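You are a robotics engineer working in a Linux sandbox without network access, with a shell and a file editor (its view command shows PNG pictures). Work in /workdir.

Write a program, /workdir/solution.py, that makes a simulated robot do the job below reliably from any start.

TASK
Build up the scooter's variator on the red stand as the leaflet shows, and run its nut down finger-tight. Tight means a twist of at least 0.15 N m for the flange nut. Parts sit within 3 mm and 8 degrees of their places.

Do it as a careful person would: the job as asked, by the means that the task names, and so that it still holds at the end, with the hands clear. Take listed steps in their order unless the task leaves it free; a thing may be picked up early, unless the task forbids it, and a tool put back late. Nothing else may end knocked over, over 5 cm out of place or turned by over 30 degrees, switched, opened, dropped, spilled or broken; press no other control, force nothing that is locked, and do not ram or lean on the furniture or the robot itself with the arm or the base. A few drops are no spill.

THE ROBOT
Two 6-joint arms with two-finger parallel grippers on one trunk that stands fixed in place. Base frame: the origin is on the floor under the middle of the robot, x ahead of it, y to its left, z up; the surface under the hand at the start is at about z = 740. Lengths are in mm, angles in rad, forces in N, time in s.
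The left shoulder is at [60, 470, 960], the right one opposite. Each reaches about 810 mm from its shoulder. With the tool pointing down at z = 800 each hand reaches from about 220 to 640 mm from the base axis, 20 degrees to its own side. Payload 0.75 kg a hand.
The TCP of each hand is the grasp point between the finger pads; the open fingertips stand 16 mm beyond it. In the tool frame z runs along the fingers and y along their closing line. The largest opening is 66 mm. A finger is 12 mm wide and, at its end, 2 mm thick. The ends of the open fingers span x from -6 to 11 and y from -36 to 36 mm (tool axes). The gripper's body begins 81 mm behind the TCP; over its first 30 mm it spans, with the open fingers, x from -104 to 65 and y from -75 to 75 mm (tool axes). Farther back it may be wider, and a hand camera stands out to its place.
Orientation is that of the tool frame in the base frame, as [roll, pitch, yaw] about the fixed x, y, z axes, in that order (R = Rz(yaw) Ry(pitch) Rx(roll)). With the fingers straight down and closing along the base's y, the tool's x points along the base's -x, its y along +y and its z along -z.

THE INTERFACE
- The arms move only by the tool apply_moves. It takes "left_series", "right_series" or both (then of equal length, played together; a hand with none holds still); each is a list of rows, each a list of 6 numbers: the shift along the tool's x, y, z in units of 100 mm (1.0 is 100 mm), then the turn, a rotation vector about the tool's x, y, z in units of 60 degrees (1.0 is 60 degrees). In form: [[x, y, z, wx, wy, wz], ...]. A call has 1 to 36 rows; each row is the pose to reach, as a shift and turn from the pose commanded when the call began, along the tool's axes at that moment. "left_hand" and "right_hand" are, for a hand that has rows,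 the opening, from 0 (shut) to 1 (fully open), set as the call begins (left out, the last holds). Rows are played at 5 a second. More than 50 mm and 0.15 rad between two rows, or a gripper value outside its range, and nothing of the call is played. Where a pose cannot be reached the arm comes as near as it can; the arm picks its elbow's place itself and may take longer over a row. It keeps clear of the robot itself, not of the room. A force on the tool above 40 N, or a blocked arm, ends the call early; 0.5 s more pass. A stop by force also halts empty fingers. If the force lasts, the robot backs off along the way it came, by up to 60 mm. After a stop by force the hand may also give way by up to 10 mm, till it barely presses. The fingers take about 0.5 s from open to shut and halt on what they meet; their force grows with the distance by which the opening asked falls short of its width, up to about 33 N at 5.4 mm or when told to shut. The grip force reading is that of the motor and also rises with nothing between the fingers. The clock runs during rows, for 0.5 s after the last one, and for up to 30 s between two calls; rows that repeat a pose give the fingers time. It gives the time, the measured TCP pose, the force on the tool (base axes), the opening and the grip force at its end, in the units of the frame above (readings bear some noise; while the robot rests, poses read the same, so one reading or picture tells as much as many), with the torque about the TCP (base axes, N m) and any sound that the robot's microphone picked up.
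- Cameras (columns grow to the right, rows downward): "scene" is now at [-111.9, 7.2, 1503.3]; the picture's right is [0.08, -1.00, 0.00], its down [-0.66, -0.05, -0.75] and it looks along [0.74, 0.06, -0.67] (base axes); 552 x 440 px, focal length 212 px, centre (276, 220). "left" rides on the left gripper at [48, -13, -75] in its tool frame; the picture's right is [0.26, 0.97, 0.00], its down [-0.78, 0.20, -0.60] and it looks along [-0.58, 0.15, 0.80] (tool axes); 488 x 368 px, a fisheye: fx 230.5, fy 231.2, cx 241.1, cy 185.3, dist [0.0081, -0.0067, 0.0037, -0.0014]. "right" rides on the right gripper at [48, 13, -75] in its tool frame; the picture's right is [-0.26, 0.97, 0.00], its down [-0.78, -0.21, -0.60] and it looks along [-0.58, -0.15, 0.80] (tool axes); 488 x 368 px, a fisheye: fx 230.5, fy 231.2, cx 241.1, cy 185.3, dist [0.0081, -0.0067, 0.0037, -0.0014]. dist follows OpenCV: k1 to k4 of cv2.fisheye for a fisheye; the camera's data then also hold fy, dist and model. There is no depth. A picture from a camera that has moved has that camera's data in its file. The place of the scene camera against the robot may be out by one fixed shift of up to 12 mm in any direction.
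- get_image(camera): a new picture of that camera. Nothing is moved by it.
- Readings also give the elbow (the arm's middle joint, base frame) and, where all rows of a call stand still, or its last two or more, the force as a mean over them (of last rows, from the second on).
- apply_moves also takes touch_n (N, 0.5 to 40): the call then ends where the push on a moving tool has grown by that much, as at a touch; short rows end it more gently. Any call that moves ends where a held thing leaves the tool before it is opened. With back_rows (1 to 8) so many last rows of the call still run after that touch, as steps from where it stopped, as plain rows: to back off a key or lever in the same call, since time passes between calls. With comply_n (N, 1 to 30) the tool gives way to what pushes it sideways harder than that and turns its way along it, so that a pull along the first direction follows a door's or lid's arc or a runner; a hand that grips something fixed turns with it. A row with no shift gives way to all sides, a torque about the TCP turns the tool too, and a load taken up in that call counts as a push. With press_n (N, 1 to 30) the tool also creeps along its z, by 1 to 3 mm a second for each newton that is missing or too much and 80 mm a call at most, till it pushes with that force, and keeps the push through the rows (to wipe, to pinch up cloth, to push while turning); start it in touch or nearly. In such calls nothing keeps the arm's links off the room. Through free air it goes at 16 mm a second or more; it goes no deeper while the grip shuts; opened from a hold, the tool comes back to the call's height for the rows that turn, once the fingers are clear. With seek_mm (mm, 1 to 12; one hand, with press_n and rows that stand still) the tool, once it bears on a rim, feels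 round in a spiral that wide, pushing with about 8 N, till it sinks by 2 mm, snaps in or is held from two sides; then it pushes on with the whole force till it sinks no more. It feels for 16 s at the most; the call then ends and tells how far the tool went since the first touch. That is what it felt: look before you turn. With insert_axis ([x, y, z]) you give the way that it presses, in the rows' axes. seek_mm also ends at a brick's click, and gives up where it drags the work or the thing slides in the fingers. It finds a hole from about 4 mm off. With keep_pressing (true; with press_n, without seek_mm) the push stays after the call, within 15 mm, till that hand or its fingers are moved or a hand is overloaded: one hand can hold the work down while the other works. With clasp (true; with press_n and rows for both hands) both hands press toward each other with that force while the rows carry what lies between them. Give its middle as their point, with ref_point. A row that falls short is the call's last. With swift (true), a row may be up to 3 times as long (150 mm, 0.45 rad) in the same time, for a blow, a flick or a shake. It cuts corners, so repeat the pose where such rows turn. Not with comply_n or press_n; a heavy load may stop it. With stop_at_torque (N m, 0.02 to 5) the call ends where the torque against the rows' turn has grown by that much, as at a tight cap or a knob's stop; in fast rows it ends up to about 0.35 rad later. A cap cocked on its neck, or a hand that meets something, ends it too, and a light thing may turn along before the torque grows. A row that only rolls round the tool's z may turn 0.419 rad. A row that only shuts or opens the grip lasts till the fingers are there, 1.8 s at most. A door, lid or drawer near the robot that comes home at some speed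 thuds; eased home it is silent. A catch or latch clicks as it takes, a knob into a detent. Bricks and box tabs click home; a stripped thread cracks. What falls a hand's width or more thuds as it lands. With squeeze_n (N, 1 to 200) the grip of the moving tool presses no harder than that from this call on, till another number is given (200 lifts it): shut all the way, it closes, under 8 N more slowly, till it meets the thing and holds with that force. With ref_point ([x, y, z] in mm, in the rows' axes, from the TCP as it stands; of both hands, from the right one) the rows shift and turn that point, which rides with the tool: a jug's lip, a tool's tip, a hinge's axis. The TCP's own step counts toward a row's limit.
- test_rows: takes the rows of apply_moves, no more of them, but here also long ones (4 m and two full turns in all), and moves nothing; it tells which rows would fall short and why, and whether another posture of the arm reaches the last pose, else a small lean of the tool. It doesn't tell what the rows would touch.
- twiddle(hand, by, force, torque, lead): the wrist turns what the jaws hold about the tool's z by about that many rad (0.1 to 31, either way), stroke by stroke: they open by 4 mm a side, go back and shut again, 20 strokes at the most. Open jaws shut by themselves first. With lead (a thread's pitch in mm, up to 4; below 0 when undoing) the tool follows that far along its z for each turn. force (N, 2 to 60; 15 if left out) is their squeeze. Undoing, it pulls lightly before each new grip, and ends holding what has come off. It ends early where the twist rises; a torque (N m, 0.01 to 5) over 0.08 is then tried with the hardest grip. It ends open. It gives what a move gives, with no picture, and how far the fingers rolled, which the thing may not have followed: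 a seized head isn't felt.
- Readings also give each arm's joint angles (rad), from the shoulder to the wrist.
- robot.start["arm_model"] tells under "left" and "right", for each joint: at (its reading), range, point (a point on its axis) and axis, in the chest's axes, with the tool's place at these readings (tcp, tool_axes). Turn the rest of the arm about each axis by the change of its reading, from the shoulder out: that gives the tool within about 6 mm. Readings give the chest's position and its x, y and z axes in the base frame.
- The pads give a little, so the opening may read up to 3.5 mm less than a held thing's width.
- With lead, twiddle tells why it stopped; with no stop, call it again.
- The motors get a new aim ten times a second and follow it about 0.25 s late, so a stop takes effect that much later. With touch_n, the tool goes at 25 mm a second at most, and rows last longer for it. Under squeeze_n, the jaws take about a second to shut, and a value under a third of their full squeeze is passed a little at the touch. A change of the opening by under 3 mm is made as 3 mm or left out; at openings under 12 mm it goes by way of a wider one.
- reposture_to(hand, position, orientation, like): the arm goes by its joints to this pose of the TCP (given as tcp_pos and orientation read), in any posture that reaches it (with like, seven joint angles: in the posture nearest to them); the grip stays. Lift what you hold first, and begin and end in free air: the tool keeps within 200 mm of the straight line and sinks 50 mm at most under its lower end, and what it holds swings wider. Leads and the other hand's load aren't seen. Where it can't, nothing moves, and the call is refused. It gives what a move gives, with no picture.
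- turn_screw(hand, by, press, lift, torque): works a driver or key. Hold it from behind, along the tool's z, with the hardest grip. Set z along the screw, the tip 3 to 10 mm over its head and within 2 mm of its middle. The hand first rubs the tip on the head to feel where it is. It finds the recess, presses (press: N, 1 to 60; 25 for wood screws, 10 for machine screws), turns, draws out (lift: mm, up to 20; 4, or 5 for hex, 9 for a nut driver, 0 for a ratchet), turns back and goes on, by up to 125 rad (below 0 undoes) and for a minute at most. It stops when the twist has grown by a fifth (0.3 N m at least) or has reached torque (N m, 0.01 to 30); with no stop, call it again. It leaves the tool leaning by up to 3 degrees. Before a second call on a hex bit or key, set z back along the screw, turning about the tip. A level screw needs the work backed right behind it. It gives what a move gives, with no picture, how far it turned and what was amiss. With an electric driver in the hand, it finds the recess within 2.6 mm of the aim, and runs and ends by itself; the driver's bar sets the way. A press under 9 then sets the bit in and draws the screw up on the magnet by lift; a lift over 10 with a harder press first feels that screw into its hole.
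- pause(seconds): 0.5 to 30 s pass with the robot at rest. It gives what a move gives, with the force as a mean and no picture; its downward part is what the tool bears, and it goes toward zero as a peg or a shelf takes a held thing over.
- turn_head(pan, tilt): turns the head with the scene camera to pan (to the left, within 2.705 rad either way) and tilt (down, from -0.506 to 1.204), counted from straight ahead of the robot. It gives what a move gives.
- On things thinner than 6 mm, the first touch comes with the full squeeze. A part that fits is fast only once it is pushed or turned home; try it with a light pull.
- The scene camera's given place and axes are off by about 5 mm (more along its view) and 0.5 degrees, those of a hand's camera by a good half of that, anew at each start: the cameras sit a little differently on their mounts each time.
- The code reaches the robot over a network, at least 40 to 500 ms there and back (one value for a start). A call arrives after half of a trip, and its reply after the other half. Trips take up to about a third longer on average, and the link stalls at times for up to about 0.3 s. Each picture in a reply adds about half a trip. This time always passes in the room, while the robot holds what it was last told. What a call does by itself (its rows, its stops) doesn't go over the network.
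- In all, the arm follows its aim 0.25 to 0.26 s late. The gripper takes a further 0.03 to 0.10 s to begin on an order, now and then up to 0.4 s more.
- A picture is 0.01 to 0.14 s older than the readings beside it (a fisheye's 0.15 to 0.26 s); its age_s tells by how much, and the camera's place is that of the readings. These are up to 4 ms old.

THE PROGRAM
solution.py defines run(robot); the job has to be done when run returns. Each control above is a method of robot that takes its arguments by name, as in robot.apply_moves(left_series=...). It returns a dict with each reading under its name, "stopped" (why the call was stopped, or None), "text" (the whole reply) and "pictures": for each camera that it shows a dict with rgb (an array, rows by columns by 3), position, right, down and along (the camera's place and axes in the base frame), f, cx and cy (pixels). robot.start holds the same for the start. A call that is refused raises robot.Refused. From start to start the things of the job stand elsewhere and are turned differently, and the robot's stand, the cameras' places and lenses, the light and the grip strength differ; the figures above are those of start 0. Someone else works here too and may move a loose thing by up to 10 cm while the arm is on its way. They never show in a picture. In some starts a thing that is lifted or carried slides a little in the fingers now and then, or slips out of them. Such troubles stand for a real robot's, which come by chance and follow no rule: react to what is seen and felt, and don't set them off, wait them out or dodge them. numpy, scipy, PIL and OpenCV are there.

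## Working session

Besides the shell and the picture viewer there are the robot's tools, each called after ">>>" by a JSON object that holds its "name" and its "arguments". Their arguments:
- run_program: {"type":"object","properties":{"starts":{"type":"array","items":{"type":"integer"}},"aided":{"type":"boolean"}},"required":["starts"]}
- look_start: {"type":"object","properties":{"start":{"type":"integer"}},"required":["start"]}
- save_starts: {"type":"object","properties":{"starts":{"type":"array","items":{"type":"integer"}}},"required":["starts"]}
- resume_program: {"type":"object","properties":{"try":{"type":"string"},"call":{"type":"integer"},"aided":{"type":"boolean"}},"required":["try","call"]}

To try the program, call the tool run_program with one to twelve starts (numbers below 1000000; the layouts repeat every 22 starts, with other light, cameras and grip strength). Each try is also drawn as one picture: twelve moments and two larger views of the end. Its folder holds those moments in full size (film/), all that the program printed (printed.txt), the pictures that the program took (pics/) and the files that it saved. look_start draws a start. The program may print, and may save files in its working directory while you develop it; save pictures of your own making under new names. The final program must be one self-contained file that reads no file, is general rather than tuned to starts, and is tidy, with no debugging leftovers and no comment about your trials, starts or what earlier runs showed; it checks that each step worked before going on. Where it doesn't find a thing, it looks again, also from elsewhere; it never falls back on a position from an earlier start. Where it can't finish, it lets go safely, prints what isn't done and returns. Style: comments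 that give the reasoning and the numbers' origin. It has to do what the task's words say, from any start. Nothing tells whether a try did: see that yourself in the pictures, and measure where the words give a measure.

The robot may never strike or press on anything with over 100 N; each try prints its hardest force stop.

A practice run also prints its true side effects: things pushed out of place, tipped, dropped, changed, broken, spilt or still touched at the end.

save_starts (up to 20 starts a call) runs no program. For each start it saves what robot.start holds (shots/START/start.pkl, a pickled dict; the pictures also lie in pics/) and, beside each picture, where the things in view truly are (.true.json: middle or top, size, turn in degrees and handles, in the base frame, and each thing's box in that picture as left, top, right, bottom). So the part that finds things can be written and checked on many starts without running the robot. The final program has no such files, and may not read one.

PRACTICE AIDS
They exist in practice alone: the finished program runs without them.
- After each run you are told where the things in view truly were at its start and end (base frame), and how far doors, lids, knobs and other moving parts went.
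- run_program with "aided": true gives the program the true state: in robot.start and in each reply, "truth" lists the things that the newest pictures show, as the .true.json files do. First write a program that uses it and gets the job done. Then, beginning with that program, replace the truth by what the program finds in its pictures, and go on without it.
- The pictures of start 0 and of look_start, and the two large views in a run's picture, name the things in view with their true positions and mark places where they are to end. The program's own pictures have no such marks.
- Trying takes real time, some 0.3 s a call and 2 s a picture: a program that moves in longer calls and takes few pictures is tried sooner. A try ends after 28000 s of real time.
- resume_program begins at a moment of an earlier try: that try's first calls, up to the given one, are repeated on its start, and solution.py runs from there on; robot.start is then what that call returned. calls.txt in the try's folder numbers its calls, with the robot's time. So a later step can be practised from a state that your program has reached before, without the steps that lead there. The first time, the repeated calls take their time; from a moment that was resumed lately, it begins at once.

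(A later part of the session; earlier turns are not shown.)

>>> {"name": "run_program", "arguments": {"starts": [128,114,127,122], "aided": true}}

```text
start 128: the program ran to its end; ended at 1232 s after 491 calls; force stops 0; side effects: none; picture: runs/025_start128/film.png
truly, at the start (base frame, mm): variator pulley middle [591.0, 33.0, 781.0], turned -124.0 degrees; steel boss middle [398.0, 225.0, 751.0], turned 88.0 degrees; ramp plate middle [510.0, -150.0, 763.0], turned -90.0 degrees; roller weight middle [460.0, 220.0, 759.0], turned -89.0 degrees; roller weight middle [494.0, -269.0, 759.0], turned 128.0 degrees; roller weight middle [543.0, 232.0, 759.0], turned -77.0 degrees; roller weight middle [531.0, -286.0, 759.0], turned 176.0 degrees; roller weight middle [448.0, 296.0, 759.0], turned 25.0 degrees; roller weight middle [444.0, -287.0, 759.0], turned -100.0 degrees; slide piece middle [446.0, 121.0, 749.0], turned 30.0 degrees; slide piece middle [536.0, 324.0, 758.0], turned 72.0 degrees; slide piece middle [475.0, 343.0, 758.0], turned 80.0 degrees; flange nut middle [422.0, -187.0, 752.0], turned 95.0 degrees; parts board middle [540.0, -185.0, 748.0], turned -90.0 degrees; parts board middle [540.0, 265.0, 748.0], turned -90.0 degrees
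truly, at the end (base frame, mm): variator pulley middle [338.0, 22.0, 781.0], turned -131.0 degrees; ramp plate middle [338.0, 23.0, 799.0], turned -12.0 degrees; slide piece middle [306.0, -14.0, 797.0], turned -132.0 degrees; slide piece middle [387.0, 12.0, 797.0], turned -11.0 degrees; slide piece middle [323.0, 69.0, 797.0], turned 108.0 degrees; flange nut middle [338.0, 22.0, 812.0], turned -28.0 degrees; duster middle [509.0, 507.0, 759.0], its own corners [[434.0, 565.0, 769.0], [487.0, 512.0, 741.0], [467.0, 449.0, 741.0], [581.0, 580.0, 741.0]], 28% lying open; parts board middle [540.0, 265.0, 748.0], turned -90.0 degrees; parts board middle [540.0, -185.0, 748.0], turned -90.0 degrees
 z -0.49 -0.01 0.87 yaw 40.2]'), ('nut', '0.53', '[415.6 -190.2 746.7 | z 0.01 0.02 -1.00 yaw -2.8]')]
  examine 114 [('nut', '0.69', '[414.5 -189.6 753.0 | z -0.49 -0.01 0.87 yaw 39.3]'), ('nut', '0.48', '[416.4 -189.5 745.5 | z 0.06 0.06 -1.00 yaw 1.7]')]
plan nut cost 18 ('right', 19, 'lean 29', 31, True, '')
  pre-grasp 115 0.67 (-1.4 1.2 -0.2 | 0.9 -0.1 0.4)
  at grasp (0.7 -1.1 -0.9 | -0.1 0.2 -0.0)
  hold 116 w 18.2 0.63 0.68 119 (2.2 0.1 1.2 | 0.1 -0.1 0.3)
  hold 117 w 18.2 0.57 0.73 113 (-0.6 -0.0 0.8 | 0.0 -0.2 -0.5)
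  stand in 117 right 0.90 242 (-0.2 -0.6 -1.0 | 0.2 -0.0 0.5)
  feel (0, 0) over (-0.0 -0.0 20.3 | -0.1 -0.0 -0.2) then (0.2 -0.4 9.0 | -0.2 -0.1 -0.3) top 17.5 [1.2, 1.8, 7.4]
  stand in 118 right 0.92 228 (-1.1 -1.6 0.1 | 0.3 -0.1 0.3)
  nut 0.69 [-0.3 -0.1 80.4 | z -0.01 0.00 1.00 yaw -154.0]
  stroke q5 2.87 w 18.2 [-0.39, 0.18, 0.08] False
  stand in 119 right 0.94 218 (-1.1 -1.1 -0.2 | 0.3 -0.0 0.2)
  nut 0.71 [-0.3 -0.1 79.4 | z -0.02 -0.00 1.00 yaw -153.7]
  stroke q5 2.87 w 18.2 [-0.03, -0.06, 0.07] False
  stand in 120 right 0.93 219 (-0.7 -0.9 0.2 | 0.3 -0.1 0.1)
  nut 0.73 [-0.4 -0.2 78.3 | z -0.02 0.01 1.00 yaw -154.0]
  stroke q5 2.87 w 18.2 [0.35, -0.11, 0.05] False
  stand in 121 right 0.92 225 (-0.6 -1.0 0.5 | 0.3 -0.1 -0.2)
  nut 0.75 [-0.2 -0.2 77.1 | z -0.02 0.01 1.00 yaw -154.0]
  stroke q5 2.87 w 18.2 [0.35, -0.12, 0.05] False
  stand in 122 right 0.92 223 (-0.6 -1.2 0.4 | 0.3 -0.1 -0.3)
  nut 0.75 [-0.3 -0.1 76.2 | z -0.01 0.00 1.00 yaw -152.9]
  stroke q5 2.87 w 18.2 [0.01, -0.08, 0.07] False
  stand in 123 right 0.90 219 (-1.2 -4.4 -0.0 | -0.1 0.2 -0.9)
  nut 0.76 [-0.1 -0.1 75.3 | z -0.01 0.00 1.00 yaw -152.7]
  stroke q5 2.87 w 18.2 [0.09, -0.21, 0.08] False
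  stand in 124 right 0.93 219 (-0.4 -1.3 0.2 | 0.3 -0.1 -0.8)
  nut 0.77 [0.2 -0.0 73.5 | z -0.02 -0.00 1.00 yaw -151.8]
right arm stopped: stopped in row 13 (right hand): the torque grew by the amount asked; the commanded pose is now the measured one
  stroke q5 1.56 w 18.2 [-0.25, 0.08, -0.22] True
  stand in 125 right 0.94 219 (0.5 -0.9 0.1 | 0.3 0.1 -0.5)
  nut 0.48 [-0.0 -0.5 73.5 | z 0.00 -0.01 1.00 yaw -76.7]
right arm stopped: stopped in row 5 (right hand): the torque grew by the amount asked; the commanded pose is now the measured one
  stroke q5 -2.59 w 18.5 [-0.33, 0.17, -0.09] True
  stand in 126 right 0.89 197 (-1.1 0.3 0.2 | 0.2 -0.1 -0.4)
  nut 0.69 [-0.4 0.3 73.5 | z -0.01 0.00 1.00 yaw 162.6]
the variator is built and its nut is tight

start 114: the program ran to its end; ended at 1202 s after 521 calls; force stops 0; side effects: none; picture: runs/025_start114/film.png
truly, at the start (base frame, mm): variator pulley middle [585.0, 30.0, 781.0], turned -143.0 degrees; steel boss middle [589.0, 301.0, 768.0], turned -103.0 degrees; ramp plate middle [472.0, -161.0, 762.0], turned 163.0 degrees; roller weight middle [609.0, 262.0, 759.0], turned 72.0 degrees; roller weight middle [579.0, -247.0, 759.0], turned -91.0 degrees; roller weight middle [555.0, 395.0, 747.0], turned 138.0 degrees; roller weight middle [412.0, -349.0, 750.0], turned -65.0 degrees; roller weight middle [525.0, 263.0, 759.0], turned 100.0 degrees; roller weight middle [587.0, -111.0, 759.0], turned -108.0 degrees; slide piece middle [569.0, 253.0, 758.0], turned -73.0 degrees; slide piece middle [531.0, 181.0, 758.0], turned -152.0 degrees; slide piece middle [455.0, 257.0, 758.0], turned 84.0 degrees; flange nut middle [593.0, -189.0, 755.0], turned -147.0 degrees; parts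 board middle [540.0, -185.0, 748.0], turned -90.0 degrees; parts board middle [541.0, 265.0, 748.0], turned -92.0 degrees
truly, at the end (base frame, mm): variator pulley middle [338.0, 12.0, 781.0], turned -138.0 degrees; ramp plate middle [338.0, 12.0, 799.0], turned -139.0 degrees; slide piece middle [386.0, -4.0, 797.0], turned -19.0 degrees; slide piece middle [301.0, -20.0, 797.0], turned -138.0 degrees; slide piece middle [329.0, 61.0, 797.0], turned 101.0 degrees; flange nut middle [338.0, 12.0, 812.0], turned -153.0 degrees; duster middle [509.0, 507.0, 759.0], its own corners [[434.0, 565.0, 769.0], [487.0, 512.0, 741.0], [467.0, 449.0, 741.0], [581.0, 580.0, 741.0]], 28% lying open; parts board middle [541.0, 265.0, 748.0], turned -92.0 degrees; parts board middle [540.0, -185.0, 748.0], turned -90.0 degrees
-266.8 747.8 | z -0.02 -0.01 1.00 yaw 60.2] foot 741.1 lean 4
   arrived (2.4 0.3 6.1 | 0.3 -0.6 0.0)
  examine 112 [('nut', '0.76', '[336.5 -267.4 747.5 | z -0.02 -0.02 1.00 yaw 0.5]'), ('roller', '0.42', '[333.1 -269.1 750.1 | z -0.80 -0.60 -0.01 yaw -88.5]')]
plan nut cost 2 ('right', 19, 'lean 1', 31, True, '')
  pre-grasp 113 0.75 (0.1 -0.6 0.6 | 0.4 -0.1 0.5)
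  at grasp (0.8 -0.7 0.2 | 0.0 0.0 0.0)
  hold 114 w 18.2 0.69 0.76 108 (-1.6 0.0 -0.1 | -0.2 0.6 0.0)
  hold 115 w 18.2 0.69 0.76 112 (0.9 0.3 -1.0 | 0.0 1.7 0.3)
  stand in 115 right 0.91 256 (0.7 -1.6 -0.2 | -0.3 0.0 0.0)
  feel (0, 0) over (0.0 0.2 20.2 | -0.2 0.1 0.0) then (-0.3 -0.2 10.3 | 0.3 0.3 0.1) top 17.5 [4.8, 11.9, 13.5]
  stand in 116 right 0.86 242 (1.4 0.3 0.1 | -0.0 -0.1 -0.1)
  nut 0.68 [-0.3 -0.2 80.3 | z -0.01 0.00 1.00 yaw -149.3]
  stroke q5 2.87 w 18.2 [-0.33, 0.23, 0.01] False
  stand in 117 right 0.90 231 (1.0 -0.1 -0.0 | 0.0 -0.1 -0.1)
  nut 0.70 [-0.1 -0.2 79.0 | z -0.02 -0.00 1.00 yaw -148.4]
  stroke q5 2.87 w 18.2 [-0.05, -0.03, 0.03] False
  stand in 118 right 0.90 220 (0.6 -0.5 0.1 | 0.0 -0.0 -0.0)
  nut 0.69 [-0.1 -0.2 78.0 | z -0.03 -0.00 1.00 yaw -149.7]
  stroke q5 2.87 w 18.2 [0.14, -0.08, 0.01] False
  stand in 119 right 0.92 219 (0.5 -1.0 -0.0 | -0.1 -0.1 -0.0)
  nut 0.67 [-0.1 -0.2 77.0 | z -0.03 0.01 1.00 yaw -149.6]
  stroke q5 2.87 w 18.2 [0.23, -0.13, 0.06] False
  stand in 120 right 0.90 215 (0.2 -2.3 0.1 | 0.1 -0.1 -0.1)
  nut 0.64 [-0.0 -0.2 75.8 | z -0.02 0.02 1.00 yaw -150.9]
  stroke q5 2.86 w 18.2 [-0.23, -0.02, 0.07] False
  stand in 121 right 0.90 208 (-0.6 -3.1 0.2 | -0.0 -0.1 -0.1)
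  nut 0.62 [-0.1 -0.2 74.7 | z -0.02 0.01 1.00 yaw -148.6]
  stroke q5 2.87 w 18.2 [-0.2, 0.04, 0.07] False
  stand in 122 right 0.89 207 (-0.8 -2.6 -0.0 | 0.0 -0.1 -0.2)
  nut 0.67 [-0.0 -0.2 73.6 | z -0.02 0.01 1.00 yaw -148.5]
right arm stopped: stopped in row 13 (right hand): the torque grew by the amount asked; the commanded pose is now the measured one
  stroke q5 1.60 w 18.2 [-0.24, 0.1, -0.12] True
  stand in 123 right 0.87 231 (-1.1 -1.9 -0.1 | -0.1 -0.1 0.0)
  nut 0.67 [0.0 -0.6 73.7 | z 0.00 -0.01 1.00 yaw -74.6]
right arm stopped: stopped in row 4 (right hand): the torque grew by the amount asked; the commanded pose is now the measured one
  stroke q5 -2.59 w 18.2 [-0.37, 0.03, -0.04] True
  stand in 124 right 0.89 208 (0.6 -1.9 -0.1 | -0.0 -0.1 -0.1)
  nut 0.54 [-0.4 0.1 73.6 | z -0.01 -0.00 1.00 yaw 164.8]
the variator is built and its nut is tight

start 127: the program ran to its end; ended at 1369 s after 545 calls; force stops 0; side effects: none; picture: runs/025_start127/film.png
truly, at the start (base frame, mm): variator pulley middle [530.0, 109.0, 781.0], turned -96.0 degrees; steel boss middle [492.0, 422.0, 768.0], turned 45.0 degrees; ramp plate middle [451.0, -70.0, 758.0], turned -157.0 degrees; roller weight middle [603.0, 286.0, 759.0], turned -120.0 degrees; roller weight middle [440.0, -209.0, 759.0], turned -117.0 degrees; roller weight middle [600.0, 211.0, 759.0], turned 138.0 degrees; roller weight middle [670.0, -184.0, 747.0], turned 40.0 degrees; roller weight middle [438.0, 232.0, 759.0], turned -70.0 degrees; roller weight middle [586.0, -241.0, 759.0], turned -171.0 degrees; slide piece middle [480.0, 214.0, 758.0], turned -64.0 degrees; slide piece middle [678.0, 379.0, 746.0], turned -29.0 degrees; flange nut middle [520.0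, -235.0, 755.0], turned 56.0 degrees; parts board middle [540.0, 315.0, 748.0], turned -90.0 degrees; parts board middle [541.0, -138.0, 748.0], turned -93.0 degrees
truly, at the end (base frame, mm): variator pulley middle [341.0, 19.0, 781.0], turned -98.0 degrees; ramp plate middle [329.0, -296.0, 746.0], turned -119.0 degrees; roller weight middle [308.0, 24.0, 781.0], turned 172.0 degrees; roller weight middle [321.0, -8.0, 781.0], turned -128.0 degrees; roller weight middle [376.0, 14.0, 781.0], turned 173.0 degrees; roller weight middle [328.0, 51.0, 781.0], turned -69.0 degrees; roller weight middle [354.0, -11.0, 781.0], turned -68.0 degrees; slide piece middle [480.0, 214.0, 758.0], turned -64.0 degrees; slide piece middle [678.0, 379.0, 746.0], turned -29.0 degrees; slide piece middle [502.0, 375.0, 758.0], turned -8.0 degrees; flange nut middle [522.0, -245.0, 755.0], turned 60.0 degrees; duster middle [509.0, 557.0, 759.0], its own corners [[434.0, 615.0, 769.0], [487.0, 562.0, 741.0], [467.0, 499.0, 741.0], [581.0, 630.0, 741.0]], 28% lying open; parts board middle [540.0, 315.0, 748.0], turned -90.0 degrees; parts board middle [536.0, -148.0, 748.0], turned -88.0 degrees
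rived (-0.8 -1.2 -7.0 | -0.6 0.6 -0.0)
[('green', [480.0, 216.0, 757.0]), ('green', [503.0, 371.0, 757.0]), ('green', [678.0, 373.0, 748.0]), ('plate', [321.0, -299.0, 747.0]), ('nut', [516.0, -249.0, 756.0])]
no roller is in sight
  stand in 126 left 0.82 648 (0.1 0.1 0.5 | -0.2 0.1 -0.0)
calibrated [-0.7 -0.1  0.3  0.4 -1.1  2.3 -0.3  0.4  0.  -0.   0.1 -1.4  2.5 -0.6 -0.9  0. ] rms 0.71 14
   arrived (-2.6 1.9 -17.1 | 0.8 1.4 -0.1)
   arrived (-1.0 -0.4 -6.4 | 0.3 0.7 -0.1)
   arrived (-2.5 -1.4 -15.7 | -0.8 1.3 0.2)
[('green', [480.0, 216.0, 757.0]), ('green', [503.0, 371.0, 757.0]), ('green', [678.0, 373.0, 748.0]), ('plate', [321.0, -299.0, 747.0]), ('nut', [516.0, -249.0, 756.0])]
no roller is in sight
  stand in 141 left 0.82 626 (-0.2 0.2 0.7 | -0.2 0.2 -0.0)
calibrated [-0.7 -0.1  0.3  0.5 -1.1  2.3 -0.4  0.4  0.  -0.   0.1 -1.4  2.5 -0.6 -0.9  0. ] rms 0.7 15
   arrived (0.2 0.1 -9.3 | 0.9 0.4 -0.1)
   arrived (1.1 0.4 -8.0 | -0.1 0.6 0.2)
[('green', [480.0, 216.0, 757.0]), ('green', [503.0, 371.0, 757.0]), ('green', [678.0, 373.0, 748.0]), ('plate', [321.0, -299.0, 747.0]), ('nut', [516.0, -249.0, 756.0])]
no roller is in sight
  stand in 156 left 0.82 627 (0.2 -0.3 0.4 | -0.3 -0.0 -0.0)
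calibrated [-0.7 -0.1  0.3  0.5 -1.1  2.3 -0.4  0.4  0.  -0.   0.1 -1.4  2.5 -0.6 -0.9  0. ] rms 0.7 16
   arrived (-0.6 1.9 -5.9 | 0.3 0.2 -0.2)
   arrived (0.2 -0.7 -8.4 | -0.6 0.4 0.2)
[('green', [480.0, 216.0, 757.0]), ('green', [503.0, 371.0, 757.0]), ('green', [678.0, 373.0, 748.0]), ('plate', [321.0, -299.0, 747.0]), ('nut', [516.0, -249.0, 756.0])]
no roller is in sight
  stand in 171 left 0.81 650 (-0.2 0.3 0.6 | -0.1 0.1 -0.0)
calibrated [-0.7 -0.1  0.3  0.5 -1.1  2.3 -0.4  0.4  0.  -0.   0.1 -1.4  2.5 -0.6 -0.9  0. ] rms 0.68 17
   arrived (-2.8 0.5 -14.0 | 1.1 1.2 -0.0)
   arrived (-1.0 1.5 -6.1 | 0.5 0.4 0.2)
   arrived (-0.3 -0.4 -14.5 | -0.7 1.4 0.1)
   arrived (-1.9 -0.5 -7.0 | -0.5 0.8 -0.0)
[('green', [480.0, 216.0, 757.0]), ('green', [503.0, 371.0, 757.0]), ('green', [678.0, 373.0, 748.0]), ('plate', [321.0, -299.0, 747.0]), ('nut', [516.0, -249.0, 756.0])]
no roller is in sight
Traceback (most recent call last):
  File "solution.py", line 2333, in run
    fitter.do_step(kind, count)
    ~~~~~~~~~~~~~~^^^^^^^^^^^^^
  File "solution.py", line 2316, in do_step
    raise Trouble(f"the {kind} step kept going wrong")
<run_path>.Trouble: the roller step kept going wrong
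stopping: the roller step kept going wrong
not done: roller, plate, slide, nut

start 122: the program ran to its end; ended at 1322 s after 626 calls; force stops 0; side effects: none; picture: runs/025_start122/film.png
truly, at the start (base frame, mm): variator pulley middle [564.0, -68.0, 781.0], turned -23.0 degrees; steel boss middle [530.0, 152.0, 768.0], turned -51.0 degrees; ramp plate middle [534.0, -248.0, 763.0], turned -176.0 degrees; roller weight middle [540.0, 233.0, 759.0], turned -14.0 degrees; roller weight middle [536.0, -388.0, 759.0], turned 95.0 degrees; roller weight middle [574.0, 78.0, 759.0], turned -38.0 degrees; roller weight middle [659.0, -430.0, 747.0], turned 36.0 degrees; roller weight middle [609.0, 300.0, 747.0], turned 21.0 degrees; roller weight middle [443.0, -268.0, 759.0], turned 143.0 degrees; slide piece middle [435.0, 28.0, 746.0], turned 175.0 degrees; slide piece middle [660.0, 212.0, 750.0], turned 63.0 degrees; slide piece middle [471.0, 203.0, 758.0], turned -78.0 degrees; flange nut middle [638.0, -189.0, 755.0], turned 8.0 degrees; parts board middle [532.0, 167.0, 748.0], turned -91.0 degrees; parts board middle [540.0, -285.0, 748.0], turned -90.0 degrees; duster middle [509.0, 407.0, 759.0], its own corners [[434.0, 466.0, 769.0], [487.0, 412.0, 741.0], [467.0, 349.0, 741.0], [581.0, 481.0, 741.0]], 28% lying open
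truly, at the end (base frame, mm): variator pulley middle [328.0, 4.0, 781.0], turned -49.0 degrees; ramp plate middle [328.0, 4.0, 799.0], turned -170.0 degrees; slide piece middle [345.0, 51.0, 797.0], turned 70.0 degrees; slide piece middle [361.0, -34.0, 797.0], turned -49.0 degrees; slide piece middle [280.0, -5.0, 797.0], turned -170.0 degrees; flange nut middle [328.0, 4.0, 812.0], turned -124.0 degrees; duster middle [509.0, 407.0, 759.0], its own corners [[434.0, 466.0, 769.0], [487.0, 412.0, 741.0], [467.0, 349.0, 741.0], [581.0, 481.0, 741.0]], 28% lying open; parts board middle [540.0, -285.0, 748.0], turned -90.0 degrees; parts board middle [531.0, 170.0, 748.0], turned -92.0 degrees
 5.3]
  laid [336.6 -269.0 749.9 | z -0.00 -0.01 1.00 yaw -139.9] foot 743.3 lean 24
   arrived (2.9 2.5 7.4 | 0.8 -0.9 -0.4)
  examine 149 [('nut', '0.81', '[336.8 -268.0 747.4 | z -0.04 -0.00 1.00 yaw -19.8]'), ('roller', '0.44', '[336.6 -268.5 749.4 | z -0.74 -0.68 -0.01 yaw -160.1]')]
plan nut cost 2 ('right', 19, 'lean 2', 31, True, '')
  pre-grasp 150 0.77 (-0.2 0.1 0.7 | 0.3 1.2 1.0)
  at grasp (-1.1 0.1 -1.0 | -0.2 -0.1 -0.2)
  hold 151 w 18.0 0.68 0.72 110 (-0.7 -0.0 1.2 | -0.1 -1.9 0.2)
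  hold 152 w 18.0 0.63 0.81 110 (0.9 0.1 -1.3 | -0.1 1.7 0.3)
  stand in 152 right 0.92 215 (-0.5 -1.0 -0.5 | -0.1 0.0 0.4)
  feel (0, 0) over (0.2 0.5 21.0 | 0.0 -0.0 0.1) then (1.0 -1.4 9.3 | -0.4 -0.1 0.0) top 17.5 [1.1, 0.3, 8.3]
  stand in 153 right 0.94 230 (0.0 -0.7 -0.2 | 0.2 -0.0 0.1)
  nut 0.72 [-0.1 0.2 80.1 | z 0.00 0.02 1.00 yaw 123.6]
  stroke q5 2.87 w 18.0 [-0.27, 0.07, 0.05] False
  stand in 154 right 0.95 227 (0.0 -0.3 -0.2 | 0.1 -0.0 0.1)
  nut 0.65 [-0.2 0.4 79.5 | z 0.00 0.02 1.00 yaw 123.1]
  stroke q5 2.87 w 18.0 [0.07, 0.02, 0.06] False
  stand in 155 right 0.94 228 (0.1 -0.1 -0.0 | 0.1 -0.1 0.1)
  nut 0.77 [-0.2 0.5 78.4 | z 0.01 0.01 1.00 yaw 123.6]
  stroke q5 2.87 w 18.0 [0.11, -0.1, 0.08] False
  stand in 156 right 0.93 229 (-0.4 -1.8 -0.2 | 0.1 -0.0 -0.5)
  nut 0.74 [-0.1 0.2 77.0 | z 0.00 0.02 1.00 yaw 124.7]
  stroke q5 2.87 w 18.0 [-0.16, -0.05, 0.05] False
  stand in 157 right 0.95 225 (-1.0 -3.3 -0.4 | 0.2 0.0 -1.3)
  nut 0.66 [0.1 -0.2 75.6 | z 0.00 -0.00 1.00 yaw 124.1]
  stroke q5 2.87 w 18.0 [0.2, 0.1, 0.03] False
  stand in 158 right 0.96 219 (-1.1 -4.0 -0.1 | 0.1 0.0 -1.4)
  nut 0.65 [-0.2 0.4 75.1 | z 0.01 0.01 1.00 yaw 126.2]
  stroke q5 2.87 w 18.0 [0.04, 0.05, 0.05] False
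  stand in 159 right 0.96 222 (-0.8 -2.7 -0.2 | 0.1 0.0 -0.9)
  nut 0.70 [0.0 -0.0 73.6 | z -0.00 0.02 1.00 yaw 125.6]
right arm stopped: stopped in row 9 (right hand): the torque grew by the amount asked; the commanded pose is now the measured one
  stroke q5 1.13 w 18.0 [-0.01, 0.07, -0.12] True
  stand in 160 right 0.89 219 (-0.6 -1.4 -0.1 | -0.0 0.1 -0.4)
  nut 0.62 [-0.4 -0.3 73.5 | z -0.00 0.00 1.00 yaw -133.2]
right arm stopped: stopped in row 6 (right hand): the torque grew by the amount asked; the commanded pose is now the measured one
  stroke q5 -1.96 w 18.0 [-0.21, 0.22, -0.03] True
  stand in 161 right 0.92 178 (-0.5 -1.4 -0.2 | -0.0 0.1 -0.3)
  nut 0.68 [0.3 0.1 73.3 | z 0.00 0.00 1.00 yaw 45.3]
the variator is built and its nut is tight
```

```bash
cd /workdir; ls runs | tail -12; python3 brief.py 025_start127 | head -150; grep -c . /tmp/mc2.txt; grep "NONE\|LOOP" /tmp/mc2.txt | head -20
```

```text
021_start67
021_start81
022_start67
023_start101
023_start90
024_start111
024_start118
024_start123
025_start114
025_start122
025_start127
025_start128
===== 025_start127 220
14 calibrated [  0.1  -0.1   0.1   0.1  -0.3   2.3   0.4   0.2   0.2   0.7   0.1  -1.2   2.1  -0.9 -11.3   0.1] rms 1.92 6
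37 goal [335.  18.] [335.  18.] blocking [('plate', array([447., -73., 759.]))]
47 goal [335.  18.] [335.  18.] blocking []
48 drag left [335.  18.] lean 15
117 feel (0, 1.6) over (-1.1 -2.6 9.5 | -0.3 0.2 -0.1) then (0.3 -0.4 4.9 | -0.0 -0.0 0.0) top 7.0 [-7.0, -10.6, 6.8]
126 pre-grasp 59 0.25 (-0.3 -4.3 0.1 | -0.7 0.5 3.2)
146 the roller does not get down to the mat
171 pre-grasp 94 0.00 (0.6 -7.8 0.1 | -0.1 0.4 -1.3)
172 no roller is in sight
177 no roller is in sight
183 no roller is in sight
186 arrived (-2.6 1.9 -17.1 | 0.8 1.4 -0.1)
190 no roller is in sight
196 no roller is in sight
202 no roller is in sight
210 no roller is in sight
211 Traceback (most recent call last):
212 File "solution.py", line 2333, in run
213 fitter.do_step(kind, count)
214 ~~~~~~~~~~~~~~^^^^^^^^^^^^^
215 File "solution.py", line 2316, in do_step
216 raise Trouble(f"the {kind} step kept going wrong")
217 <run_path>.Trouble: the roller step kept going wrong
218 stopping: the roller step kept going wrong
219 not done: roller, plate, slide, nut
plans p65 b1 r11 r11 r17 r20 r20 r107 r16 r22
400
17 slide (-1, 0, 0) [689.1 54.3 746.0 | z -0.97 -0.23 0.00 yaw -166.8] front 711 NONE at [689.1 54.3 746.0 | z -0.97 -0.23 0.00 yaw -166.8] 0s
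20 boss (0, 0, 1) [680.0 78.5 759.4 | z -0.00 -0.00 1.00 yaw -80.4] front 710 NONE at [680.0 78.5 759.4 | z -0.00 -0.00 1.00 yaw -80.4] 0s
1 nut (0, 0, 1) [687.2 -109.0 746.5 | z 0.00 -0.00 1.00 yaw 77.5] front 716 NONE at [687.2 -109.0 746.5 | z 0.00 -0.00 1.00 yaw 77.5] 0s
3 slide (-1, 0, 0) [679.3 -70.7 746.0 | z 0.99 -0.11 0.00 yaw -6.3] front 716 NONE at [679.3 -70.7 746.0 | z 0.99 -0.11 0.00 yaw -6.3] 0s
6 slide (-1, 0, 0) [668.1 -10.6 746.0 | z -0.88 -0.47 0.00 yaw -151.9] front 708 NONE at [668.1 -10.6 746.0 | z -0.88 -0.47 0.00 yaw -151.9] 0s
14 slide (0, 0, 1) [662.8 61.9 749.3 | z 0.00 0.00 1.00 yaw 107.7] front 694 NONE at [662.8 61.9 749.3 | z 0.00 0.00 1.00 yaw 107.7] 0s
0 slide (0, 0, -1) [669.4 14.2 749.5 | z 0.00 -0.00 -1.00 yaw 25.3] front 716 NONE at [669.4 14.2 749.5 | z 0.00 -0.00 -1.00 yaw 25.3] 0s
2 boss (1, 0, 0) [671.7 -7.7 751.0 | z 1.00 0.08 0.00 yaw -175.2] front 718 NONE at [671.7 -7.7 751.0 | z 1.00 0.08 0.00 yaw 94.8] 0s
21 slide (1, 0, 0) [674.5 -8.1 746.0 | z -0.33 -0.95 0.00 yaw 71.0] front 718 NONE at [674.5 -8.1 746.0 | z -0.33 -0.95 0.00 yaw 71.0] 0s
1 boss (0, 0, 1) [683.4 -32.9 759.4 | z 0.00 -0.00 1.00 yaw 48.7] front 717 NONE at [683.4 -32.9 759.4 | z 0.00 -0.00 1.00 yaw 48.7] 0s
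14 roller (0, 0, 1) [653.0 50.6 747.5 | z 0.00 0.00 1.00 yaw 119.4] front 702 NONE at [653.0 50.6 747.5 | z 0.00 0.00 1.00 yaw 119.4] 0s
5 nut (0, 0, -1) [686.1 34.4 746.5 | z 0.00 -0.00 -1.00 yaw 72.6] front 720 NONE at [686.1 34.4 746.5 | z 0.00 -0.00 -1.00 yaw 72.6] 0s
16 nut (0, 1, 0.2) [677.3 76.3 753.5 | z -0.86 0.47 0.20 yaw -118.9] front 691 NONE at [677.3 76.3 753.5 | z -0.86 0.47 0.20 yaw -118.9] 0s
13 nut (0, 0, 1) [664.3 -75.1 746.5 | z 0.00 0.00 1.00 yaw 145.5] front 713 NONE at [664.3 -75.1 746.5 | z 0.00 0.00 1.00 yaw 145.5] 0s
```

```bash
cd /workdir; wc -l src/*.py; ls runs/025_start127; cat runs/025_start127/printed.txt | wc
```

```text
    88 src/a_base.py
   101 src/b_shape.py
   142 src/c_models.py
   195 src/d_view.py
   298 src/e_arm.py
    56 src/f_colour.py
   150 src/g_bench.py
   271 src/h_find.py
   237 src/i_grasp.py
   366 src/j_job.py
   439 src/k_steps.py
  2343 total
boss1.ck
calls.txt
film
film.png
pics
printed.txt
roller1.ck
roller2.ck
roller3.ck
roller4.ck
roller5.ck
solution.py
survey.ck
views.pkl
    220    3174   17291
```

```bash
cd /workdir; sed -n 100,220p runs/025_start127/printed.txt | cut -c1-200
```

```text
  seat roller 0.72 0.88 171 [-30.1 -17.6 41.1 | z 0.50 -0.87 -0.01 yaw 29.9] (-1.2 0.1 0.2 | 0.6 -0.1 -0.0)
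CHECKPOINT roller2 call 156 cpu 40
  examine 46 [('nut', '0.71', '[515.4 -250.2 756.6 | z -0.01 -0.01 1.00 yaw -0.4]'), ('nut', '0.45', '[515.4 -250.3 746.4 | z 0.01 -0.00 -1.00 yaw 35.9]')]
  examine 47 [('nut', '0.73', '[516.3 -249.0 756.2 | z -0.02 -0.01 1.00 yaw 0.3]'), ('nut', '0.51', '[515.9 -250.0 746.2 | z 0.08 0.03 -1.00 yaw 36.7]')]
  examine 48 [('roller', '0.57', '[581.9 -252.2 759.1 | z 0.22 -0.98 -0.00 yaw -11.4]'), ('roller', '0.32', '[586.7 -252.0 750.3 | z 0.14 -0.99 0.00 yaw 97.2]')]
  examine 49 [('roller', '0.57', '[582.4 -251.9 761.7 | z 0.28 -0.96 -0.03 yaw -66.6]'), ('roller', '0.40', '[583.2 -248.0 754.4 | z -0.20 0.98 -0.05 yaw 156.0]')]
plan roller cost 17 ('right', 15, 'lean 2', 27, True, '')
  pre-grasp 50 0.63 (-0.9 0.0 0.1 | -2.3 -0.6 -3.0)
  at grasp (0.7 -0.7 1.2 | -0.0 0.3 0.1)
  hold 51 w 13.8 0.77 0.83 47 (-1.0 -0.2 2.8 | -0.2 -0.2 0.0)
  hold 52 w 13.8 0.68 0.74 55 (0.2 0.3 1.4 | -0.3 0.1 0.2)
  stand in 52 right 0.80 453 (-0.3 1.9 -0.9 | 0.3 -0.2 0.0)
  feel (0, 0) over (-0.0 -0.7 10.7 | -0.3 0.4 -0.1) then (-1.5 1.1 5.7 | 0.0 0.2 0.1) top 7.0 [-1.2, 0.6, 8.5]
  hold 53 w 13.8 0.64 0.68 59 (0.3 0.1 -0.5 | 0.0 0.1 0.1)
  stand in 53 right 0.82 421 (-0.3 0.5 -0.1 | 0.1 -0.1 0.1)
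  feel (0, 0) over (0.3 0.1 10.9 | -0.0 -0.1 -0.0) then (-1.6 0.9 5.2 | 0.5 0.2 -0.1) top 7.0 [-5.5, -6.0, 7.0]
  hold 54 w 13.8 0.69 0.73 57 (-0.1 -0.0 0.2 | 0.1 0.0 -0.0)
  stand in 54 right 0.80 426 (0.1 0.6 -0.2 | 0.3 -0.1 -0.1)
  feel (0, 1.6) over (-1.1 -2.6 9.5 | -0.3 0.2 -0.1) then (0.3 -0.4 4.9 | -0.0 -0.0 0.0) top 7.0 [-7.0, -10.6, 6.8]
  stand in 55 right 0.88 476 (-1.5 -2.6 -0.9 | -0.0 0.2 0.1)
  stand in 56 right 0.84 732 (0.8 0.7 -0.6 | 0.0 -0.0 -0.1)
  seat roller 0.78 0.85 169 [28.4 17.2 41.3 | z -0.51 0.86 0.02 yaw -149.7] (0.5 0.3 0.7 | -1.4 0.3 0.0)
CHECKPOINT roller3 call 197 cpu 47
  examine 57 [('roller', '0.62', '[600.9 207.0 760.1 | z 0.57 0.80 0.21 yaw -119.2]'), ('roller', '0.57', '[604.1 205.0 750.9 | z -0.67 -0.74 -0.00 yaw 160.0]')]
  examine 58 [('roller', '0.72', '[601.0 205.6 758.3 | z -0.68 -0.73 -0.06 yaw -134.6]'), ('roller', '0.38', '[600.0 205.3 760.1 | z -0.72 0.60 0.36 yaw -41.0]')]
plan roller cost 20 ('left', 15, 'lean 15', 27, True, '')
   arrived (-4.2 0.1 -9.5 | 0.5 1.1 0.1)
  pre-grasp 59 0.25 (-0.3 -4.3 0.1 | -0.7 0.5 3.2)
  examine 60 [('roller', '0.74', '[602.2 280.7 759.3 | z 0.86 -0.51 -0.02 yaw -14.9]'), ('roller', '0.43', '[603.0 280.5 759.5 | z -0.75 -0.66 0.02 yaw 41.7]')]
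plan roller cost 20 ('left', 15, 'lean 1', 27, True, '')
  pre-grasp 61 0.77 (0.0 -1.0 1.0 | 0.0 0.1 0.9)
  at grasp (0.9 -0.6 -0.9 | -0.1 -0.0 -0.1)
  hold 62 w 13.8 0.77 0.82 44 (-0.8 0.2 2.1 | 0.1 -0.0 0.1)
  hold 63 w 13.8 0.65 0.73 57 (1.4 -0.5 -1.9 | 0.3 0.4 -0.4)
  stand in 63 left 0.85 503 (0.7 -0.6 1.0 | -0.1 0.0 0.0)
  feel (0, 0) over (0.3 0.1 10.5 | 0.1 0.0 0.0) then (-0.6 0.6 1.4 | 0.1 0.0 0.0) top 7.0 [-0.3, 0.7, 4.9]
  stand in 64 left 0.85 600 (0.3 0.1 1.2 | 0.1 -0.0 -0.0)
  stand in 65 left 0.82 761 (0.3 -0.5 0.8 | -0.3 0.1 -0.0)
  seat roller 0.67 0.75 168 [-0.8 -33.5 41.4 | z 1.00 0.00 0.01 yaw 90.1] (0.2 0.4 -0.8 | -0.6 0.1 0.0)
CHECKPOINT roller4 call 230 cpu 51
  examine 66 [('roller', '0.88', '[664.0 -190.2 748.3 | z -0.00 -0.01 1.00 yaw 0.0]'), ('roller', '0.60', '[662.5 -190.6 749.3 | z -0.94 -0.35 -0.02 yaw -159.2]')]
plan roller cost 107 ('right', 20, 'lean 30', 32, False, '')
  pre-grasp 67 0.63 (-0.8 2.5 0.6 | 0.9 -0.9 -0.0)
  at grasp (-0.7 -0.2 0.0 | -0.1 -0.1 0.1)
  hold 68 w 18.8 0.79 0.83 69 (-0.1 -0.1 0.2 | 0.3 0.3 0.2)
  hold 69 w 18.8 0.62 0.70 68 (-0.7 -0.4 1.6 | 0.4 1.5 0.2)
   press 2 (0.0 0.2 -0.4 | 0.1 -0.0 -0.0) [-0.4, -4.3, 4.7]
the roller does not get down to the mat
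  stand in 70 right 0.87 593 (0.0 0.1 -0.9 | -0.2 0.1 0.1)
calibrated [-0.6 -0.2  0.4  0.4 -1.1  2.3 -0.3  0.3  0.  -0.   0.1 -1.4  2.6 -0.6 -0.8 -0. ] rms 0.73 11
  hold 71 w 18.8 0.76 0.82 67 (0.6 0.1 -0.2 | 0.5 1.7 0.3)
   press 2 (-0.1 -0.1 -3.2 | -0.2 0.0 -0.1) [-8.6, -4.6, 9.3]
  laid [411.5 -402.6 749.6 | z 0.17 0.98 0.11 yaw 79.6] foot 738.9 lean 57
   arrived (0.1 0.3 -7.4 | 0.5 0.6 0.0)
   arrived (-0.9 1.4 -6.0 | -0.6 0.8 -0.0)
[('green', [480.0, 216.0, 757.0]), ('green', [503.0, 371.0, 757.0]), ('green', [678.0, 373.0, 748.0]), ('plate', [321.0, -299.0, 747.0]), ('nut', [516.0, -249.0, 756.0]), ('roller', [601.0, 206.0, 758
  examine 86 [('roller', '0.77', '[412.6 -401.8 750.6 | z -0.15 -0.99 -0.01 yaw -98.4]'), ('roller', '0.36', '[412.5 -403.1 749.8 | z -1.00 0.10 -0.01 yaw 150.2]')]
plan roller cost 16 ('right', 15, 'lean 0', 27, True, '')
  pre-grasp 87 0.66 (-0.4 -0.4 -0.5 | -2.4 0.4 -2.1)
  at grasp (0.2 0.8 -0.0 | -0.1 -0.0 -0.2)
  hold 88 w 13.9 0.63 0.71 53 (-1.3 -0.3 0.4 | -0.0 4.6 0.0)
  hold 89 w 13.9 0.58 0.66 58 (1.0 0.3 -2.3 | -0.3 -0.0 0.3)
  stand in 89 right 0.93 462 (-1.5 -0.8 -0.7 | -0.0 -0.1 -0.0)
  feel (0, 0) over (-0.0 -0.7 9.6 | -0.1 0.2 0.2) then (1.2 -0.5 5.0 | 0.0 -0.1 -0.3) top 7.0 [3.2, 3.9, 9.8]
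  stand in 90 right 0.93 417 (-0.7 -0.3 -0.3 | 0.0 0.0 -0.0)
  stand in 91 right 0.86 595 (1.2 1.4 -0.4 | -0.0 -0.2 -0.1)
  seat roller 0.69 0.84 145 [0.7 35.2 41.4 | z 1.00 -0.00 0.01 yaw 89.8] (1.5 0.4 0.7 | -0.8 -0.2 -0.0)
CHECKPOINT roller5 call 318 cpu 58
  examine 92 [('roller', '0.75', '[600.9 203.6 760.0 | z -0.93 -0.36 0.00 yaw 48.7]'), ('roller', '0.51', '[605.7 203.0 750.1 | z -0.95 -0.30 0.02 yaw 21.1]')]
  examine 93 [('roller', '0.76', '[601.1 203.5 759.4 | z 0.94 0.35 0.01 yaw -157.6]'), ('roller', '0.38', '[604.5 202.9 753.3 | z -0.96 -0.27 -0.08 yaw -166.2]')]
plan roller cost 22 ('left', 15, 'lean 15', 27, True, '')
   arrived (-1.5 1.3 -9.9 | 0.6 0.5 0.0)
  pre-grasp 94 0.00 (0.6 -7.8 0.1 | -0.1 0.4 -1.3)
no roller is in sight
  stand in 96 left 0.81 638 (0.7 0.2 0.6 | -0.2 0.3 -0.1)
calibrated [-0.6 -0.2  0.4  0.4 -1.1  2.3 -0.3  0.3  0.  -0.   0.1 -1.4  2.6 -0.6 -0.8 -0. ] rms 0.73 12
   arrived (-1.7 -2.4 -8.7 | -0.9 1.0 -0.2)
[('green', [480.0, 216.0, 757.0]), ('green', [503.0, 371.0, 757.0]), ('green', [678.0, 373.0, 748.0]), ('plate', [321.0, -299.0, 747.0]), ('nut', [516.0, -249.0, 756.0])]
no roller is in sight
  stand in 111 left 0.80 644 (-0.2 -0.3 0.6 | -0.3 0.1 -0.1)
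calibrated [-0.6 -0.1  0.4  0.4 -1.1  2.3 -0.3  0.4  0.  -0.   0.1 -1.4  2.5 -0.6 -0.8 -0. ] rms 0.72 13
   arrived (0.7 0.6 -8.3 | 0.3 0.5 -0.0)
   arrived (-0.8 -1.2 -7.0 | -0.6 0.6 -0.0)
[('green', [480.0, 216.0, 757.0]), ('green', [503.0, 371.0, 757.0]), ('green', [678.0, 373.0, 748.0]), ('plate', [321.0, -299.0, 747.0]), ('nut', [516.0, -249.0, 756.0])]
no roller is in sight
  stand in 126 left 0.82 648 (0.1 0.1 0.5 | -0.2 0.1 -0.0)
calibrated [-0.7 -0.1  0.3  0.4 -1.1  2.3 -0.3  0.4  0.  -0.   0.1 -1.4  2.5 -0.6 -0.9  0. ] rms 0.71 14
   arrived (-2.6 1.9 -17.1 | 0.8 1.4 -0.1)
   arrived (-1.0 -0.4 -6.4 | 0.3 0.7 -0.1)
   arrived (-2.5 -1.4 -15.7 | -0.8 1.3 0.2)
[('green', [480.0, 216.0, 757.0]), ('green', [503.0, 371.0, 757.0]), ('green', [678.0, 373.0, 748.0]), ('plate', [321.0, -299.0, 747.0]), ('nut', [516.0, -249.0, 756.0])]
no roller is in sight
  stand in 141 left 0.82 626 (-0.2 0.2 0.7 | -0.2 0.2 -0.0)
calibrated [-0.7 -0.1  0.3  0.5 -1.1  2.3 -0.4  0.4  0.  -0.   0.1 -1.4  2.5 -0.6 -0.9  0. ] rms 0.7 15
   arrived (0.2 0.1 -9.3 | 0.9 0.4 -0.1)
   arrived (1.1 0.4 -8.0 | -0.1 0.6 0.2)
[('green', [480.0, 216.0, 757.0]), ('green', [503.0, 371.0, 757.0]), ('green', [678.0, 373.0, 748.0]), ('plate', [321.0, -299.0, 747.0]), ('nut', [516.0, -249.0, 756.0])]
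no roller is in sight
  stand in 156 left 0.82 627 (0.2 -0.3 0.4 | -0.3 -0.0 -0.0)
calibrated [-0.7 -0.1  0.3  0.5 -1.1  2.3 -0.4  0.4  0.  -0.   0.1 -1.4  2.5 -0.6 -0.9  0. ] rms 0.7 16
   arrived (-0.6 1.9 -5.9 | 0.3 0.2 -0.2)
   arrived (0.2 -0.7 -8.4 | -0.6 0.4 0.2)
[('green', [480.0, 216.0, 757.0]), ('green', [503.0, 371.0, 757.0]), ('green', [678.0, 373.0, 748.0]), ('plate', [321.0, -299.0, 747.0]), ('nut', [516.0, -249.0, 756.0])]
no roller is in sight
  stand in 171 left 0.81 650 (-0.2 0.3 0.6 | -0.1 0.1 -0.0)
calibrated [-0.7 -0.1  0.3  0.5 -1.1  2.3 -0.4  0.4  0.  -0.   0.1 -1.4  2.5 -0.6 -0.9  0. ] rms 0.68 17
   arrived (-2.8 0.5 -14.0 | 1.1 1.2 -0.0)
   arrived (-1.0 1.5 -6.1 | 0.5 0.4 0.2)
   arrived (-0.3 -0.4 -14.5 | -0.7 1.4 0.1)
   arrived (-1.9 -0.5 -7.0 | -0.5 0.8 -0.0)
[('green', [480.0, 216.0, 757.0]), ('green', [503.0, 371.0, 757.0]), ('green', [678.0, 373.0, 748.0]), ('plate', [321.0, -299.0, 747.0]), ('nut', [516.0, -249.0, 756.0])]
no roller is in sight
Traceback (most recent call last):
  File "solution.py", line 2333, in run
    fitter.do_step(kind, count)
    ~~~~~~~~~~~~~~^^^^^^^^^^^^^
  File "solution.py", line 2316, in do_step
    raise Trouble(f"the {kind} step kept going wrong")
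<run_path>.Trouble: the roller step kept going wrong
stopping: the roller step kept going wrong
not done: roller, plate, slide, nut
```

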